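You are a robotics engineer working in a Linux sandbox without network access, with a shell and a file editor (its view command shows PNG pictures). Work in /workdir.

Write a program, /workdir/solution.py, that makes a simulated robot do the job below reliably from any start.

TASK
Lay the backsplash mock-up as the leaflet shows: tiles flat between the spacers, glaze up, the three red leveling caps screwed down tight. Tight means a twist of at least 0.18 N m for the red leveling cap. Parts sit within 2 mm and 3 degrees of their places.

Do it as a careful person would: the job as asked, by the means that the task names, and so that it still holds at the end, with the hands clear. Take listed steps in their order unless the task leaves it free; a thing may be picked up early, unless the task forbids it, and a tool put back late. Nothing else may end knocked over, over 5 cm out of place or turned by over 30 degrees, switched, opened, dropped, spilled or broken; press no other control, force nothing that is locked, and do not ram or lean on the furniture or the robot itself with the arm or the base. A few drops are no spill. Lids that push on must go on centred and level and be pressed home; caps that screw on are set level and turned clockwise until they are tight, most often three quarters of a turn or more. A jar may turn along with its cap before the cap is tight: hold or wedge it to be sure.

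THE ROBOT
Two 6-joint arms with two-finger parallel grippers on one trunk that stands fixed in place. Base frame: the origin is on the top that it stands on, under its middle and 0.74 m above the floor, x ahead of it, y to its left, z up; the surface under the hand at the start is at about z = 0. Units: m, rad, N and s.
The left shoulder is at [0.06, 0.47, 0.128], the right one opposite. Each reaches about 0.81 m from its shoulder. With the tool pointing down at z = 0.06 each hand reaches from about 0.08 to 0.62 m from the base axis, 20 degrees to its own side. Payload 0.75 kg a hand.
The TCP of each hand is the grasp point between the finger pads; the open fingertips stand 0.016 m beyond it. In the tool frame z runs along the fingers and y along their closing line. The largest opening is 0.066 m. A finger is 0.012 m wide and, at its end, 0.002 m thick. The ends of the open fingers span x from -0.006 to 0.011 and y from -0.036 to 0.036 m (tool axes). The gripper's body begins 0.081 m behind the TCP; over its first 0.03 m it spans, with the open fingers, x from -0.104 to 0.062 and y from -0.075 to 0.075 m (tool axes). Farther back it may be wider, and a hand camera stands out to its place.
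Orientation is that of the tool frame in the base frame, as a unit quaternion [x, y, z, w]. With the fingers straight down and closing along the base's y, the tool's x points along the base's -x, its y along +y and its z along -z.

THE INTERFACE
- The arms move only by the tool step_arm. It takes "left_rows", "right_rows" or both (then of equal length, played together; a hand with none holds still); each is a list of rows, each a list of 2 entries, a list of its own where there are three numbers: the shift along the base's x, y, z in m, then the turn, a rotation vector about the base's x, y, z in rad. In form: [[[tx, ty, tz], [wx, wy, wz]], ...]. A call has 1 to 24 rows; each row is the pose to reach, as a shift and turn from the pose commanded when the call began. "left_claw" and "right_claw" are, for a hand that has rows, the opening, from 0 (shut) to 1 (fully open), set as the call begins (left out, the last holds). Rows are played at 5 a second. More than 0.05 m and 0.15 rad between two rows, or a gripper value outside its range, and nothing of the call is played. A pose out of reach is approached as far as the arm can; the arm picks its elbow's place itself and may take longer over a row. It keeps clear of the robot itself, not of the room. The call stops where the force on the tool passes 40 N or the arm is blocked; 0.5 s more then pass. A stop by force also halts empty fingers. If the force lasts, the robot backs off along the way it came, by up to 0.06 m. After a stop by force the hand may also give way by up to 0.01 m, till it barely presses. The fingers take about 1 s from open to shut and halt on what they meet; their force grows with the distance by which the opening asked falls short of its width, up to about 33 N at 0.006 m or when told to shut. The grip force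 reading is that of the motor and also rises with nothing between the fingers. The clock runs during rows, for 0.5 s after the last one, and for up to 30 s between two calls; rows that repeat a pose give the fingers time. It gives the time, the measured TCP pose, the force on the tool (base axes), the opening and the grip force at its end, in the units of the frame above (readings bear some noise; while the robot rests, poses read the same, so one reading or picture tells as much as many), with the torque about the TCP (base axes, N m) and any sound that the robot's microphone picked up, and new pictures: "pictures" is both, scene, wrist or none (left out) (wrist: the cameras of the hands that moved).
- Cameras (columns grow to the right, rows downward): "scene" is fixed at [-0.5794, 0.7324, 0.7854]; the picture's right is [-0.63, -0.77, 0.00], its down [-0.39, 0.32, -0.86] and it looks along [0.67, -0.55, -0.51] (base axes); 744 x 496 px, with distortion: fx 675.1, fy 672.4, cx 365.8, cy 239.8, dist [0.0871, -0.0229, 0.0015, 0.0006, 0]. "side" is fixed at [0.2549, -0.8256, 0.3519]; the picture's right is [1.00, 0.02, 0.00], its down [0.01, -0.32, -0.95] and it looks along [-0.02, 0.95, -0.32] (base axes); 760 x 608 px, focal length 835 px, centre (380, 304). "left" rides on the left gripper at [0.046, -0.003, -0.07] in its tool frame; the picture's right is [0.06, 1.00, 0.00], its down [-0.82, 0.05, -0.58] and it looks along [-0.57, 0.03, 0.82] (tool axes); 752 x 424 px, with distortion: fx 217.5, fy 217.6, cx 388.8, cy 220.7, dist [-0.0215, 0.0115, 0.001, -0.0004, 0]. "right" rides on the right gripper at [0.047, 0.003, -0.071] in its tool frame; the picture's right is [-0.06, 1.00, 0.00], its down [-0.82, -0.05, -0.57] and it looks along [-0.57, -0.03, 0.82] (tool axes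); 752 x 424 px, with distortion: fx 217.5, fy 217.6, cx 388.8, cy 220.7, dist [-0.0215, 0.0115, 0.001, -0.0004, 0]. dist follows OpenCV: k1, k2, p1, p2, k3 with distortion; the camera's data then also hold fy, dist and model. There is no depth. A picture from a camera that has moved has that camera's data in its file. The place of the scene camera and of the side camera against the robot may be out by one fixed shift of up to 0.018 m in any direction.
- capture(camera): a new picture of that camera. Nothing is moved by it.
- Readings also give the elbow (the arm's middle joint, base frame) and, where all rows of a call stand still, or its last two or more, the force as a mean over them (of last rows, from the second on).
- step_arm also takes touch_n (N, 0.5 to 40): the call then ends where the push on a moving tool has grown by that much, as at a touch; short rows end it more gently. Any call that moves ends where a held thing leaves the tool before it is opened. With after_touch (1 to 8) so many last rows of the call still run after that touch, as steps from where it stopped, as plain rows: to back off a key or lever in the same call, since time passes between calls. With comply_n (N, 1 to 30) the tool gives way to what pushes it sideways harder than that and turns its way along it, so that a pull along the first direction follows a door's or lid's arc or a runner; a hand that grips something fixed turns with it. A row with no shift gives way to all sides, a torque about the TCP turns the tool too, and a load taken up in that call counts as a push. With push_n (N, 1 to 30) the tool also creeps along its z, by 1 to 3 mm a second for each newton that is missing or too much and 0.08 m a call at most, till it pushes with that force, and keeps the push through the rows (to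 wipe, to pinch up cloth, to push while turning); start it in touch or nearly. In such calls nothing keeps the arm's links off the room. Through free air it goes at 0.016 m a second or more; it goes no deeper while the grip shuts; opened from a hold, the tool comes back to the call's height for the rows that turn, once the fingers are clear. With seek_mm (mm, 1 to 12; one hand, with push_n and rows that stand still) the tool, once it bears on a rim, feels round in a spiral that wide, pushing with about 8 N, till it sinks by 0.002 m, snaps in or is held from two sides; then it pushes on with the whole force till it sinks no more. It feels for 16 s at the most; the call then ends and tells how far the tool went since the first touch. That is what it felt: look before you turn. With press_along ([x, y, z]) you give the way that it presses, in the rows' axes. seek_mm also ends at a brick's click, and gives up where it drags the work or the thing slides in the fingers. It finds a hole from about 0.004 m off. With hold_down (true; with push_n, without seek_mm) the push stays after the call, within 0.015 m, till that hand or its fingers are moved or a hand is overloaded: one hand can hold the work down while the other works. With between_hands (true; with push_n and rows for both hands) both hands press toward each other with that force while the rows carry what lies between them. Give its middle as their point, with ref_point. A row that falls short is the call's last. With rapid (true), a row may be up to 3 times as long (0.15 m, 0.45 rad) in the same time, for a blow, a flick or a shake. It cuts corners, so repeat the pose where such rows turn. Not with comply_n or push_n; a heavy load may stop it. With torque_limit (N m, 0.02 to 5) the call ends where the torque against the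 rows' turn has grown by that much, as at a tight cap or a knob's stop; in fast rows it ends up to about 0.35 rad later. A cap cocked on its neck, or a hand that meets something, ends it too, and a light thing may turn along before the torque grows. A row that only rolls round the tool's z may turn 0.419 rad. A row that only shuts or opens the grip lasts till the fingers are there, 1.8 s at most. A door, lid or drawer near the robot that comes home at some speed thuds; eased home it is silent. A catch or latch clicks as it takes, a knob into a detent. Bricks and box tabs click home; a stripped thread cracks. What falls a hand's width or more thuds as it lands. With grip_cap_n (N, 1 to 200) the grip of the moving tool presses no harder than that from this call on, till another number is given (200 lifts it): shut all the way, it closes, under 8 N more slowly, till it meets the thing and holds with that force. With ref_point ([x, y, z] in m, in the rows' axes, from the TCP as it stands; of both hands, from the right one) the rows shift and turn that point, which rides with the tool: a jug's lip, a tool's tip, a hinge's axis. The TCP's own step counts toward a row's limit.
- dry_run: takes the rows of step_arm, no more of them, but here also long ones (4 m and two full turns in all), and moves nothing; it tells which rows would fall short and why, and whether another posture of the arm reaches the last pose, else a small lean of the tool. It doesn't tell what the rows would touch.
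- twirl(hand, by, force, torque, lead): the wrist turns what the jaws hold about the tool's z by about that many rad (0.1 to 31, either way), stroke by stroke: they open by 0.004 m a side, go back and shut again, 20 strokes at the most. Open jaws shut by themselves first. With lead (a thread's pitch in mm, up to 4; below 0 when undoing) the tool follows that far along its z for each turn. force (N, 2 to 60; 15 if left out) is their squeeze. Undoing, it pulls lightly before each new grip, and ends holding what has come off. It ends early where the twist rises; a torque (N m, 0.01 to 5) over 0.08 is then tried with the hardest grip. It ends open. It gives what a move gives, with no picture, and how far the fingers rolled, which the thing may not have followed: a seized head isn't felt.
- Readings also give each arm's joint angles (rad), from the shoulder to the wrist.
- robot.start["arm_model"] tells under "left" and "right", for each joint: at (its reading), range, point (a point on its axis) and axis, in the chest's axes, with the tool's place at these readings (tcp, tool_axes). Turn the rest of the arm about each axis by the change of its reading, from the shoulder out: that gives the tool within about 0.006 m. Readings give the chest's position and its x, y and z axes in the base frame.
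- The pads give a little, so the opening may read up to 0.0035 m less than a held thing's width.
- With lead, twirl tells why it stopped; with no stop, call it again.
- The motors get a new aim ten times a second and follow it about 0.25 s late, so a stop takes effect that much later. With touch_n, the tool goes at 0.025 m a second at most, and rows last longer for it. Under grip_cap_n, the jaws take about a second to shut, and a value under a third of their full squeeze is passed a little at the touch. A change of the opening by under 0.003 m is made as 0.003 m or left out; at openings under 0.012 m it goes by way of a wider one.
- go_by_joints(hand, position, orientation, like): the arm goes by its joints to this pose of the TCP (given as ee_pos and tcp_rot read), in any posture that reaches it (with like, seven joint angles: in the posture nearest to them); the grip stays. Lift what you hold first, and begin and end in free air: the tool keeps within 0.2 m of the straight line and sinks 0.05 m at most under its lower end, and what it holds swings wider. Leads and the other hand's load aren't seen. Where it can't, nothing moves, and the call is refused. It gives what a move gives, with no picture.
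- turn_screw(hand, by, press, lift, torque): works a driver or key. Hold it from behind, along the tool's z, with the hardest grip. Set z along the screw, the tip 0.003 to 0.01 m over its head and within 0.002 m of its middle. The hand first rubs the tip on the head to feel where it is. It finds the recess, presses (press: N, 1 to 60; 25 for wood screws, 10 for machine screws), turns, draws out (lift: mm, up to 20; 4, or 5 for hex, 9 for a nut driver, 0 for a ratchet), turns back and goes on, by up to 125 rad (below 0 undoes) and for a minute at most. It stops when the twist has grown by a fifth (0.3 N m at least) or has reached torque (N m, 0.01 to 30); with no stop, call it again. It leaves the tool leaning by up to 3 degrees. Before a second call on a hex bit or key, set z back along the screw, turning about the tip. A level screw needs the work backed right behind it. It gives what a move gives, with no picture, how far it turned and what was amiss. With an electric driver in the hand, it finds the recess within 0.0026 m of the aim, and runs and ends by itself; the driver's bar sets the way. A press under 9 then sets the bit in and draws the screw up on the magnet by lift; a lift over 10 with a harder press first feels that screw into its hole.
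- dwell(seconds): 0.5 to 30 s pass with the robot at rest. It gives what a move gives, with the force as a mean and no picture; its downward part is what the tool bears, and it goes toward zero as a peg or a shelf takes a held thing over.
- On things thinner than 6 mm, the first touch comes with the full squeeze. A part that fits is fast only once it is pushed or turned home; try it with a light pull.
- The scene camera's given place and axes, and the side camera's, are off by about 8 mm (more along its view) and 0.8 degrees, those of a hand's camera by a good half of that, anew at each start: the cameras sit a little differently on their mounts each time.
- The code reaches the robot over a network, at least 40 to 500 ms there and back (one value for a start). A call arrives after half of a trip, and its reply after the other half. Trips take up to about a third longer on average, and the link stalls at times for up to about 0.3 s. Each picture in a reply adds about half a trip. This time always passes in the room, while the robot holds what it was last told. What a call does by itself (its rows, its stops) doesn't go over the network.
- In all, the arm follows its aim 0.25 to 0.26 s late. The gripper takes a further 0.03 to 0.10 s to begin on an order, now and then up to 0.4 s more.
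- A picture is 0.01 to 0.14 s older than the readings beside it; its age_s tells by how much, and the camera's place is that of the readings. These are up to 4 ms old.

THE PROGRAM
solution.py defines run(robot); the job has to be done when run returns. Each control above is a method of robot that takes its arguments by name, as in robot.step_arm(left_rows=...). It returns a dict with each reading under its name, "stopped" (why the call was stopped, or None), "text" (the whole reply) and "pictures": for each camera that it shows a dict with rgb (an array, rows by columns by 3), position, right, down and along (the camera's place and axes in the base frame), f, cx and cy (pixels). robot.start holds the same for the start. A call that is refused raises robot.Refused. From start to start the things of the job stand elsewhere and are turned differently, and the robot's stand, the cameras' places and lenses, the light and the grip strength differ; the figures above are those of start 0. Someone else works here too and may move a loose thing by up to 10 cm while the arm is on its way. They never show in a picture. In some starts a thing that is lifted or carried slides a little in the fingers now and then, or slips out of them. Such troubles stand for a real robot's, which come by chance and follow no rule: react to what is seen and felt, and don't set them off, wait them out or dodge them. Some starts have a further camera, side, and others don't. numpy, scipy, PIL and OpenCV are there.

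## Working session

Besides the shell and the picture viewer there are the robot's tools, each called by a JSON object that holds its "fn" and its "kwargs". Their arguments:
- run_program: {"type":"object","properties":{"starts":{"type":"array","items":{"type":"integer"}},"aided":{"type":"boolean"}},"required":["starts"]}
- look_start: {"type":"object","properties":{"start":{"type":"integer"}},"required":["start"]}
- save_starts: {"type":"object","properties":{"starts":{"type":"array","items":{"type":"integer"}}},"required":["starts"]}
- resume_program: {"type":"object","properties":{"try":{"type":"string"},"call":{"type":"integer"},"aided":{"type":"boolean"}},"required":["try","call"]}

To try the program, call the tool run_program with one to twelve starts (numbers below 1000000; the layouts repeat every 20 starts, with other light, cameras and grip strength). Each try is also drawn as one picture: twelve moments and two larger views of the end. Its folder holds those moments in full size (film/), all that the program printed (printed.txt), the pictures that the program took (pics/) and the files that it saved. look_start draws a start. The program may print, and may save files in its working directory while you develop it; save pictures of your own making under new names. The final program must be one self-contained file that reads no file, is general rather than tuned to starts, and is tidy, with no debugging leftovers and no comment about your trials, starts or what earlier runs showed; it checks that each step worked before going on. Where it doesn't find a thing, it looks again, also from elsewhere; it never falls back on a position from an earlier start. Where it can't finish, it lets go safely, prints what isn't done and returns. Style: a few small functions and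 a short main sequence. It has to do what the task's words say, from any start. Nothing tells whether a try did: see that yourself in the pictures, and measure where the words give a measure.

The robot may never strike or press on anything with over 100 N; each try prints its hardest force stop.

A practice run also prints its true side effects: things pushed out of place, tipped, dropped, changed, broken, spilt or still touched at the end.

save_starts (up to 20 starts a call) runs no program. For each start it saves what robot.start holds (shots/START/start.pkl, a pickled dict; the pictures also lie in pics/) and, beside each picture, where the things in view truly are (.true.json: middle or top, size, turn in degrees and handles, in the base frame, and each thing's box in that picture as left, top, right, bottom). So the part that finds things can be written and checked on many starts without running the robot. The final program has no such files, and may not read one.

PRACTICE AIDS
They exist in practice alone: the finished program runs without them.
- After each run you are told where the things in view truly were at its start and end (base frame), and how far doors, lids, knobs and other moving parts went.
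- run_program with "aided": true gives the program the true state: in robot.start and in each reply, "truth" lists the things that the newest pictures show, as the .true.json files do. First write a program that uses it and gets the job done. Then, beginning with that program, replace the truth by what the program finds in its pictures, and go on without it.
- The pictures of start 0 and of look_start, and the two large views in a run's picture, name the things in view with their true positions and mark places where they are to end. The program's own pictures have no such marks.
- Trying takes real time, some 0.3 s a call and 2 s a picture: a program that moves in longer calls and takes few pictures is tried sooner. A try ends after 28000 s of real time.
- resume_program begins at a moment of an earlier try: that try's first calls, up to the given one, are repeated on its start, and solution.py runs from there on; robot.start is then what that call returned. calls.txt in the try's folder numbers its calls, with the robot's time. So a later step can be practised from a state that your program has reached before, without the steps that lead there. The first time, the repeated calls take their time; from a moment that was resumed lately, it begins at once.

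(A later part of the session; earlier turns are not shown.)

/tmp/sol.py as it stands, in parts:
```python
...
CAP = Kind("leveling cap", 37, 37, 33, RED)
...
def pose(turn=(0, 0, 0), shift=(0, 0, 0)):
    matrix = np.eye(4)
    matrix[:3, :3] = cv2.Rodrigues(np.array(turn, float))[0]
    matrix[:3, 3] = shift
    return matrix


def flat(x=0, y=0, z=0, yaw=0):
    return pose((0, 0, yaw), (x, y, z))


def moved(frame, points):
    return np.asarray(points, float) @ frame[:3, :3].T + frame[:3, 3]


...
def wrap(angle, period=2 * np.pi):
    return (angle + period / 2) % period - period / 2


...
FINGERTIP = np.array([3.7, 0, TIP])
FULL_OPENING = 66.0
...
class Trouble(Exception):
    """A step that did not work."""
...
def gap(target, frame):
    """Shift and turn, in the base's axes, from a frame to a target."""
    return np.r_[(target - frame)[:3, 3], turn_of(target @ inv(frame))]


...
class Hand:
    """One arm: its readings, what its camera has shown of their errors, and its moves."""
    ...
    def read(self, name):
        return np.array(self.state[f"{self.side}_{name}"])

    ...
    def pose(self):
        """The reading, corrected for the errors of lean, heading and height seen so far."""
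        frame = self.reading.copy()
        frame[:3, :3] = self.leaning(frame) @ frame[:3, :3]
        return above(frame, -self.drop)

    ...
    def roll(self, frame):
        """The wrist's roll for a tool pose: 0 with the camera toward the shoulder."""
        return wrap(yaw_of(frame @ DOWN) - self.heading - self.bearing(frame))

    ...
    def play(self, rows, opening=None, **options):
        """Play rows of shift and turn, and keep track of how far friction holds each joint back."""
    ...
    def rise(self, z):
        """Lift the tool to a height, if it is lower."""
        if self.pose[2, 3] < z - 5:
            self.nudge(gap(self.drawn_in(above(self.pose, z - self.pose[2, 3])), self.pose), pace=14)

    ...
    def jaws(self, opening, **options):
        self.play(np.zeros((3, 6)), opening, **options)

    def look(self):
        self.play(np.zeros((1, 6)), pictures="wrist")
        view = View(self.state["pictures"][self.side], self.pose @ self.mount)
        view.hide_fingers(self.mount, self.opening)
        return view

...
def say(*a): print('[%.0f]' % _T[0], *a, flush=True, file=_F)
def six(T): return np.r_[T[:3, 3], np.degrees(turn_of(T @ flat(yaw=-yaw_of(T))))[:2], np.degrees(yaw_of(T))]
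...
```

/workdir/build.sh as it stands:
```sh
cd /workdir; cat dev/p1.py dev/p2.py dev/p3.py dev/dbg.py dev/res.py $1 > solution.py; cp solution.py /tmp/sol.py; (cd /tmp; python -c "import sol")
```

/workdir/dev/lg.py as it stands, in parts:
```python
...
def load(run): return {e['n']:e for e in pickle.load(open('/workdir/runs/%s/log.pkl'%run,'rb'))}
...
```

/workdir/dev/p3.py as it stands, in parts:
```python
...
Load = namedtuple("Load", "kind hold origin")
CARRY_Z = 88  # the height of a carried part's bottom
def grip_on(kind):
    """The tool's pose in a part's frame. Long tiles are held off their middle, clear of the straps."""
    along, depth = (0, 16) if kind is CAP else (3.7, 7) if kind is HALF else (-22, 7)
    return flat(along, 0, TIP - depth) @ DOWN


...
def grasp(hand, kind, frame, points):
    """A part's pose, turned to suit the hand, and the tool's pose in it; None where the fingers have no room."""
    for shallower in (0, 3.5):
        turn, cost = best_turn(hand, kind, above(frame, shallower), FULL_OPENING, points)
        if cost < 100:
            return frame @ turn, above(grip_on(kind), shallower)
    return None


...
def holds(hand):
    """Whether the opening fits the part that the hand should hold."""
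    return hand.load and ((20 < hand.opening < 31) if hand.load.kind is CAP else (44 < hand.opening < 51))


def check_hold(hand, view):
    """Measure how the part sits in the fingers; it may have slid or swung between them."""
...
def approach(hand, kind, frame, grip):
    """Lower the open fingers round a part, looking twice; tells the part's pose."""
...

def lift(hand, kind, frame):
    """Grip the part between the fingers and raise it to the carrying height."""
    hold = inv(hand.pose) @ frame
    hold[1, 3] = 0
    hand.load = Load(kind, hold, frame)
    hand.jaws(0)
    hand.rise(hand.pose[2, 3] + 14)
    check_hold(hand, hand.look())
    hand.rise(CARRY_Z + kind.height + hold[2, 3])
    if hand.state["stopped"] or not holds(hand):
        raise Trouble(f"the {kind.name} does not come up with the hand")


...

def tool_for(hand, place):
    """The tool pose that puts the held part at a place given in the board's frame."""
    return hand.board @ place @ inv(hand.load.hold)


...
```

```bash
cd /workdir && cut -c1-170 runs/042_start122/say.txt | head -60; grep -n 'F \[' runs/042_start122/moves.txt | sed -n 22,48p | cut -c1-210
```

```text
[631]  #1 c8 board [311.9  -6.6  26.9   0.9   1.2 175.9] d [-4.0  2.4 -3.1 -0.8 -1.2 -1.1] h695 0.77
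[631]  #1 c8 board [312.5   3.0  26.8   0.7   1.1  -4.2] d [ 4.1 -2.3 -3.2  0.7  1.1 -1.2] h346 0.39
[635]  #2 c10 board [315.0  -9.6  29.7   0.2  -0.1 175.7] d [ 1.0 -0.1 -0.3 -0.2  0.1 -0.2] h612 0.86
[635] heading right 97 mm -0.8 -> -0.7
[645]  #3 c15 board [306.9 -11.0  27.8  -0.7   2.9 177.0] d [-6.8 -1.4 -2.2  0.8 -2.8 -0.0] h700 0.82
[645]  #3 c15 board [307.3  -1.2  27.6  -1.0   2.8  -3.1] d [ 6.7  1.7 -2.4 -1.2  2.7 -0.1] h364 0.41
[649]  #4 c17 board [318.8  -8.6  30.7  -0.1   0.2 177.6] d [-2.0 -0.0  0.7  0.1 -0.2  0.6] h499 0.82
[649] heading left 96 mm -1.4 -> -1.1
[649] SNAP 17
[652]  #5 c19 white tile [418.2 298.7  17.1   0.3  -0.9   0.4] d [ 6.2  1.7 -6.9  0.3 -0.9  0.4] h192 1.00
[652]  #5 c19 white tile [273.9 358.3  24.9  -0.1  -0.2  90.3] d [ 1.3  2.1  0.9 -0.2  0.1  0.3] h192 1.00
[652] pick left white tile 0.0
[663]  #6 c23 white tile [ 419.3  299.3   16.3   -0.4    0.4 -178.4] d [-1.1 -0.7 -0.9  0.8 -1.3  1.2] h192 1.00
[666]  #7 c26 white tile [ 420.0  299.8   17.4   -0.5    0.7 -178.0] d [-0.7 -0.4  1.2  0.0 -0.3  0.4] h187 0.97
[670] miss [ -1.7   1.3 -15.1]
[672] pick left white tile 0.0
[682]  #8 c34 white tile [419.0 300.1  18.1   0.2  -0.8   1.5] d [-1.0  0.3  0.7  0.6 -1.5 -0.5] h192 1.00
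[686]  #9 c37 white tile [418.6 301.4  18.1   0.3  -0.9   2.0] d [-0.4  1.4 -0.0  0.1 -0.2  0.5] h178 0.93
[691] miss [-0.8 -0.6 -1.3]
[700] TROUBLE the white tile is not in the fingers
[713]  #11 c52 board [315.5 -11.2  30.6  -0.2   0.1 175.3] d [ 0.6 -0.8  0.6  0.2 -0.1  1.3] h735 0.81
[713]  #11 c52 board [316.2  -1.6  30.3  -0.3   0.1  -4.8] d [-0.8  0.8  0.3 -0.3  0.1  1.2] h368 0.41
[716]  #12 c54 board [316.6  -9.9  29.7   0.1  -0.1 175.0] d [-0.7 -0.5 -0.3 -0.2  0.1 -0.3] h708 0.89
[716] heading right 99 mm 0.1 -> -0.6
[723]  #13 c58 board [317.2  -9.7  29.7  -0.2  -0.2 175.9] d [ 2.7  1.9 -0.3  0.1  0.2 -1.1] h709 0.83
[723]  #13 c58 board [317.6   0.0  29.7  -0.4  -0.3  -4.3] d [-2.8 -1.6 -0.3 -0.4 -0.3 -1.3] h338 0.40
[727]  #14 c60 board [316.2  -9.7  30.8   0.0   0.1 176.3] d [ 0.2  0.5  0.8 -0.0 -0.1  0.4] h496 0.83
[727] heading left 96 mm -0.0 -> -1.1
[730]  #15 c62 white tile [365.3  38.1  38.9   0.7   1.4 176.3] d [-6.1 -0.1 -7.1 -0.6 -1.4  1.3] h146 0.76
[730]  #15 c62 white tile [238.5 -29.1  45.2   1.0   0.6  85.4] d [ 2.1 -3.7 -0.8  0.6 -0.9  0.4] h151 0.79
[730]  #15 c62 white tile [552.8  98.4  44.7   0.2   2.3  69.6] d [ 4.2 -0.5 -1.3  2.2  0.8  4.6] h112 0.59
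[730]  #15 c62 white tile [237.7  25.1  49.8  -0.2  -0.4  85.8] d [-2.0 -2.2  3.8 -0.4  0.1  0.8] h124 0.65
[730]  #15 c62 white tile [236.4  18.6  28.1  -0.4  -0.3  85.8] d [ 1.4  8.5 13.1 -0.3  0.4  0.8] h96 0.50
[733]  #16 c64 white tile [483.4 206.3  47.5  -1.2  -0.9  92.3] d [-1.0  0.3  1.5 -1.0  1.1  7.3] h112 0.59
[733]  #16 c64 white tile [270.6 360.1  24.0  -0.3  -0.2  90.0] d [ -5.0  -7.0 -22.0  -0.2   0.3  -5.0] h191 0.99
[733]  #16 c64 white tile [236.5  30.0  52.9  -1.2  -0.6  86.4] d [ 2.0 -0.5  6.9 -0.6  1.2 -3.6] h130 0.68
[733]  #16 c64 white tile [224.3 -24.1  10.1  -1.4  -0.3 176.1] d [-3.7  5.2 -4.9  1.4  0.4  1.1] h101 0.53
[733]  #16 c64 white tile [392.6 219.0  11.6  -3.5  -0.8  89.5] d [  3.7 -15.1  -3.4  -1.4   3.4   9.5] h116 0.61
[733]  #16 c64 white tile [230.5  82.2  -9.9   2.7   0.2  -3.5] d [ -3.2  -4.4 -24.9   2.7  -0.1  -8.5] h137 0.72
[739]  #17 c67 white tile [391.7 -68.1  42.0   0.1  -0.4 175.1] d [-1.9 -3.1 -4.0 -0.2  0.3 10.1] h135 0.70
[739]  #17 c67 white tile [493.5  85.3  44.3  -1.0   0.9  70.4] d [-0.1 -0.0 -1.7  0.4  1.3  5.4] h78 0.54
[739]  #17 c67 white tile [381.1 -93.7  51.5  -0.2  -0.4 174.9] d [ 1.7 -1.6  5.5  0.1  0.4  9.9] h101 0.53
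[739]  #17 c67 white tile [240.2  77.4   8.8  -2.3   0.6  85.4] d [ 5.9  8.6 -6.2  0.4  2.4  0.4] h106 0.56
[739]  #17 c67 white tile [236.9  23.6  27.4   0.8  -0.3  84.9] d [-1.9  7.2 12.4 -0.3 -0.9 -0.1] h120 0.63
[744]  #18 c70 white tile [417.1 297.3  17.9  -0.2  -0.6   0.8] d [ 5.1  2.3 -6.1 -0.2 -0.6  0.8] h192 1.00
[744]  #18 c70 white tile [273.4 357.0  24.5   0.2  -0.2  90.3] d [ 2.0  2.6  0.5 -0.2 -0.2  0.3] h192 1.00
[744] pick left white tile 0.0
[755]  #19 c74 white tile [ 418.8  297.4   17.0   -0.2   -0.6 -178.1] d [-1.6 -0.1 -0.9  0.0 -0.0  1.0] h192 1.00
[758]  #20 c77 white tile [ 419.6  298.0   17.6   -0.1    0.5 -177.7] d [-0.8 -0.5  0.6 -0.2 -1.1  0.4] h192 1.00
[763] miss [ -1.9   1.5 -14.6]
[765] pick left white tile 0.0
[774]  #21 c85 white tile [418.1 298.6  18.1  -0.0  -0.1   1.9] d [-1.5  0.6  0.4  0.0 -0.6 -0.4] h192 1.00
[778]  #22 c88 white tile [418.3 299.4  17.9   0.1  -0.5   2.3] d [ 0.2  0.9 -0.2  0.1 -0.4  0.4] h177 0.92
[783] miss [ 0.0 -0.5 -4.7]
[787]  #23 c94 white tile [419.0 298.3  21.8   0.2  -0.2   1.7] d [-1.0 -0.2 -0.5 -0.2  0.4  0.4] h194 0.99
[787]  #23 c94 white tile [419.0 298.3  21.8   0.2  -0.2   1.7] d [-1.0 -0.2 -0.5 -0.2  0.4  0.4] h195 0.99
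[787] hold [-1.0 -0.1 -5.0 -0.1 -0.7 -0.7] 47.300000000000004 
[793]  #24 c97 white tile [376.6  41.8 102.7  -1.3  -2.3  -3.8] d [-0.0 -0.1 -0.2 -0.1 -0.2 -0.1] h175 0.89
[793]  #24 c97 white tile [376.6  41.8 102.7  -1.3  -2.3  -3.8] d [-0.0 -0.0 -0.2 -0.1 -0.2 -0.1] h175 0.89
[793] hold [-1.1 -0.1 -5.3 -0.2 -0.5 -0.8] 47.300000000000004 
22:[662] c22 l n3 cmd [ 3.7 -2.5 -0.4 -6.1  2.5 -0.1] got [ 3.8 -2.5 -1.1 -5.9  2.5  0.0] lag [-1.0  0.9 -1.0  0.6 -0.8 -1.0] F [-5.6  1.7 -0.9] st451   
23:[663] c23 l n1 cmd [0.0 0.0 0.0 0.0 0.0 0.0] got [ 0.3 -0.1  0.1 -0.1 -0.0  0.0] lag [-0.6  0.8 -0.9 -0.4 -0.7 -0.2] F [-5.1  1.1 -0.2] st451  {'pictures': 'wrist'} 
24:[664] c24 l n2 cmd [  2.5   2.6 -48.7  -0.7   1.1   1.1] got [  7.1   1.5 -43.8  -0.9   0.1   0.8] lag [-0.5  1.0  0.7  1.0 -0.1  1.0] F [ 0.2 -1.2  2.1] st442   
25:[665] c25 l n2 cmd [-5.3  1.4 -5.5  0.3  1.1  0.3] got [-6.4  1.9 -7.4 -0.0  1.5  0.4] lag [ 0.9  0.9  0.0 -1.0  0.3  1.0] F [-1.3  0.8  1.0] st438   
26:[666] c26 l n1 cmd [0.0 0.0 0.0 0.0 0.0 0.0] got [-0.2  0.0 -0.1  0.1  0.0 -0.0] lag [ 0.4  0.9 -0.0  0.0  0.2 -0.0] F [-1.5  0.2  0.0] st438  {'pictures': 'wrist'} 
27:[668] c27 l n3 cmd [ 3.3 -0.5 -9.0  0.0 -0.3  0.2] got [ 3.0 -1.2 -2.9 -0.3 -0.6 -0.4] lag [ 0.5  1.0  0.2 -1.0 -1.0  1.0] F [-5.7  2.8 12.6] st438   
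28:[669] c28 l n2 cmd [-2.1  1.7 -6.9  0.5  0.7  0.6] got [ 1.1 -0.4 -0.3 -0.1 -0.2  0.0] lag [ 0.6  1.0  1.0 -1.0 -1.0  1.0] F [-5.3  3.0 19.3] st438   
29:[670] c29 l n2 cmd [-1.4  1.3 -5.1  0.5  0.6  0.6] got [ 0.2 -0.1  0.0  0.0  0.0  0.3] lag [ 0.8  1.0  1.0 -1.0 -1.0  1.0] F [-7.5  5.2 23.2] st438   
30:[672] c30 l n5 cmd [ 5.5 -2.3 61.1 -0.8 -1.8 -0.0] got [-3.5  2.5 30.4  1.5  1.8  1.5] lag [-0.2 -1.0 -1.0  1.0  1.0 -1.0] F [ 0.5 -0.2 -3.4] st450   
31:[676] c31 l n18 cmd [-27.8  -1.4  16.9   1.8   1.0 120.4] got [-21.5  -1.5  20.7   5.5  -0.9 120.3] lag [ 1.0 -1.0  1.0 -1.0  1.0  1.0] F [ 3.5 -1.2 -1.7] st433   
32:[679] c32 l n10 cmd [-13.5  -0.7   8.2   2.2   0.7  58.2] got [-16.7   1.0   7.9   4.3   0.1  57.9] lag [ 0.7 -1.0 -0.7  1.0  1.0  1.0] F [ 0.8  0.3 -3.0] st435   
33:[681] c33 l n4 cmd [-4.5  0.9 -6.8 -7.0  0.2  0.3] got [-2.8 -1.7 -3.5 -7.1 -0.1  0.9] lag [-1.0 -1.0  1.0  1.0 -1.0 -1.0] F [ 5.4 -2.6  0.3] st421   
34:[682] c34 l n1 cmd [0.0 0.0 0.0 0.0 0.0 0.0] got [-0.1  0.0  0.1 -0.1 -0.0  0.0] lag [-0.7 -0.9  0.9  0.0 -0.7 -0.2] F [ 4.5 -3.1  0.0] st421  {'pictures': 'wrist'} 
35:[683] c35 l n2 cmd [ -2.6  -0.2 -48.1   0.7  -1.7  -0.8] got [ -1.5   0.2 -39.1  -0.2  -2.5  -0.6] lag [ 1.0  1.0  0.8 -1.0 -1.0  1.0] F [-0.2  0.3  2.2] st398   
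36:[685] c36 l n3 cmd [-1.1 -0.4 -9.1  1.0  0.9 -0.1] got [ -1.3   0.6 -10.7   1.0   0.5  -0.1] lag [ 1.0  1.0 -0.5  1.0  1.0  1.0] F [ 1.1 -0.1  2.0] st396   
37:[686] c37 l n1 cmd [0.0 0.0 0.0 0.0 0.0 0.0] got [-0.2  0.0 -0.2 -0.0  0.1 -0.1] lag [ 1.0  0.9 -0.5  0.5  0.5  1.0] F [ 0.8 -0.8  2.7] st396  {'pictures': 'wrist'} 
38:[687] c38 l n3 cmd [ -2.5   1.4 -13.1   0.2   0.4   0.6] got [ -2.3   1.0 -12.2   0.2   0.4   0.3] lag [ 0.4  1.0 -0.2  1.0 -0.4  1.0] F [1.4 0.0 2.5] st392   
39:[689] c39 l n2 cmd [ 4.1 -0.2  3.4 -0.3 -0.3  0.4] got [-0.3  0.0 -0.5  0.0  0.1  0.3] lag [-1.0  0.9 -1.0  1.0  1.0 -0.7] F [-3.9  2.0 -1.7] st392   
40:[690] c40 l n2 cmd [ 4.6 -1.8 11.4 -0.8 -1.6 -0.1] got [ 3.0 -1.2  4.8 -0.2 -0.6  0.0] lag [-1.0 -0.6 -0.8  1.0 -0.0 -1.0] F [ 0.3 -0.8 -2.9] st394   
41:[691] c41 l n3 cmd [ -5.3   2.9 -22.8   0.7   1.7  -0.1] got [  0.6   1.0 -11.0  -0.0   0.3  -0.1] lag [ 0.2  1.0  1.0  0.2 -1.0  1.0] F [0.3 0.5 4.0] st392   
42:[697] c42 l n3 cmd [0.0 0.0 0.0 0.0 0.0 0.0] got [ 0.2  2.4 -1.4  0.0  0.0  0.1] lag [1.0 1.0 0.3 0.1 0.8 1.0] F [-0.7  0.7  5.6] st391   
43:[699] c43 l n2 cmd [ 5.2 -2.4 25.4 -0.8 -1.7 -0.0] got [-1.2  0.2  8.0  0.4  0.9  0.1] lag [ 0.7 -1.0 -0.7  0.1  0.1 -0.3] F [  0.8   0.4 -10.3] st396   
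44:[700] c44 l n1 cmd [0.0 0.0 0.0 0.0 0.0 0.0] got [ 0.3 -0.1  0.4 -0.0 -0.0 -0.0] lag [ 0.7 -1.0 -0.4  0.1 -0.4 -0.3] F [ 0.9 -0.6 -9.4] st396  {'pictures': 'wrist'} 
45:[701] c45 l n3 cmd [0.0 0.0 0.0 0.0 0.0 0.0] got [ 0.1 -0.5  0.3  0.0 -0.1  0.0] lag [ 0.1 -0.9 -0.4  0.6 -0.1 -1.0] F [  1.1  -0.6 -10.2] st396   
46:[703] c46 l n3 cmd [0.0 0.0 0.0 0.0 0.0 0.0] got [ 2.2 -0.8  5.5 -0.4 -0.7  0.0] lag [ 0.7 -0.0  0.2 -0.4 -0.7  0.1] F [ 0.9 -0.1 -4.3] st397 63.7  
47:[705] c47 l n7 cmd [ 2.9 -1.2 86.1 -0.3 -0.8  0.1] got [ 4.8 -3.9 84.2 -0.6 -0.8 -0.1] lag [ 0.7 -1.0 -1.0 -1.0  1.0  1.0] F [ 0.0 -0.5 -3.6] st431   
48:[706] c48 l n3 cmd [0.0 0.0 0.0 0.0 0.0 0.0] got [ 0.2 -0.1  0.5 -0.1 -0.1 -0.1] lag [ 0.9 -0.9 -1.0 -1.0  1.0  1.0] F [ 1.0 -0.6 -4.0] st431 66.0  
```

```bash
cd /workdir && python - <<'E'
s=open('dev/p3.py').read()
old=s[s.index('def lift(hand, kind, frame):'):s.index('def tool_for(')]
new='''def close_on(hand, kind, frame):
    """Shut the fingers if they are down beside the part; tells whether they hold it, and it alone."""
    miss, hold = gap(frame @ grip_on(kind), hand.pose), inv(hand.pose) @ frame
    say('miss', miss[:3])
    if miss[2] > -5.5 and norm(miss[:2]) < 5:
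        hold[1, 3] = 0
        hand.load = Load(kind, hold, frame)
        hand.jaws(0)
        say('shut', hand.opening)
    return holds(hand)


def lift(hand):
    """Raise the gripped part a little, check it, and take it up to the carrying height."""
    kind, hold, _ = hand.load
    hand.rise(hand.pose[2, 3] + 14)
    check_hold(hand, hand.look())
    hand.rise(CARRY_Z + kind.height + hold[2, 3])
    if hand.state["stopped"] or not holds(hand):
        raise Trouble(f"the {kind.name} does not come up with the hand")


def pick(hand, kind, frame, points):
    """Take a part off its place. Where the fingers meet something beside it, try another grip."""
    for _ in range(5):
        choice = grasp(hand, kind, frame, points)
        if choice:
            frame = approach(hand, kind, *choice)
            tips = moved(hand.pose, FINGERTIP + np.outer((-0.5, 0.5), (0, FULL_OPENING, 0)))
            if close_on(hand, kind, frame):
                return lift(hand)
            hand.load, points = None, np.vstack([points, tips])
            hand.jaws(FULL_OPENING)
            hand.rise(frame[2, 3] + 70)
    raise Trouble(f"the fingers find no grip on the {kind.name}")


'''
s=s.replace(old,new)
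s=s.replace("    for shallower in (0, 3.5):\n","    for shallower in (0, 3.5, 5):\n")
open('dev/p3.py','w').write(s)
E
cat > dev/droptest.py <<'E'

# ======== dev: let each tile go once in mid-carry
_travel = Hand.travel; _D = dict(armed=False, rng=None)
def _t(self, target, pace=40, **o):
    if _D['armed'] and self.load and self.load.kind is not CAP and norm((target - self.pose)[:2, 3]) > 60:
        _D['armed'] = False; rng = _D['rng']; s = rng.uniform(0.05, 0.85); a = self.pose
        spin = wrap(self.roll(target) - self.roll(a)) * min(1, s * rng.uniform(1, 3))
        spin = np.clip(self.roll(a) + spin, -2.7, 2.7) - self.roll(a)
        mid = flat(yaw=spin) @ a; mid[:3, 3] = a[:3, 3] + s * (target - a)[:3, 3]
        _travel(self, mid, pace)
        way = (target - a)[:3, 3]; way = way / norm(way) * 24
        self.play([np.r_[way, 0, 0, 0], np.r_[way * 1.5, 0, 0, 0]], FULL_OPENING)
        say('FORCED DROP', self.load.kind.name, s, six(mid))
        raise Trouble('forced drop')
    return _travel(self, target, pace, **o)
Hand.travel = _t
_inst2 = install
def install(hands, kind, slot, laid):
    if _D['rng'] is None: _D['rng'] = np.random.default_rng(int(abs(hands[0].board[0, 3]) * 1000))
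    _D['armed'] = True
    return _inst2(hands, kind, slot, laid)
STEPS = STEPS[:4]
E
sh build.sh dev/droptest.py
```

```text
(no output)
```

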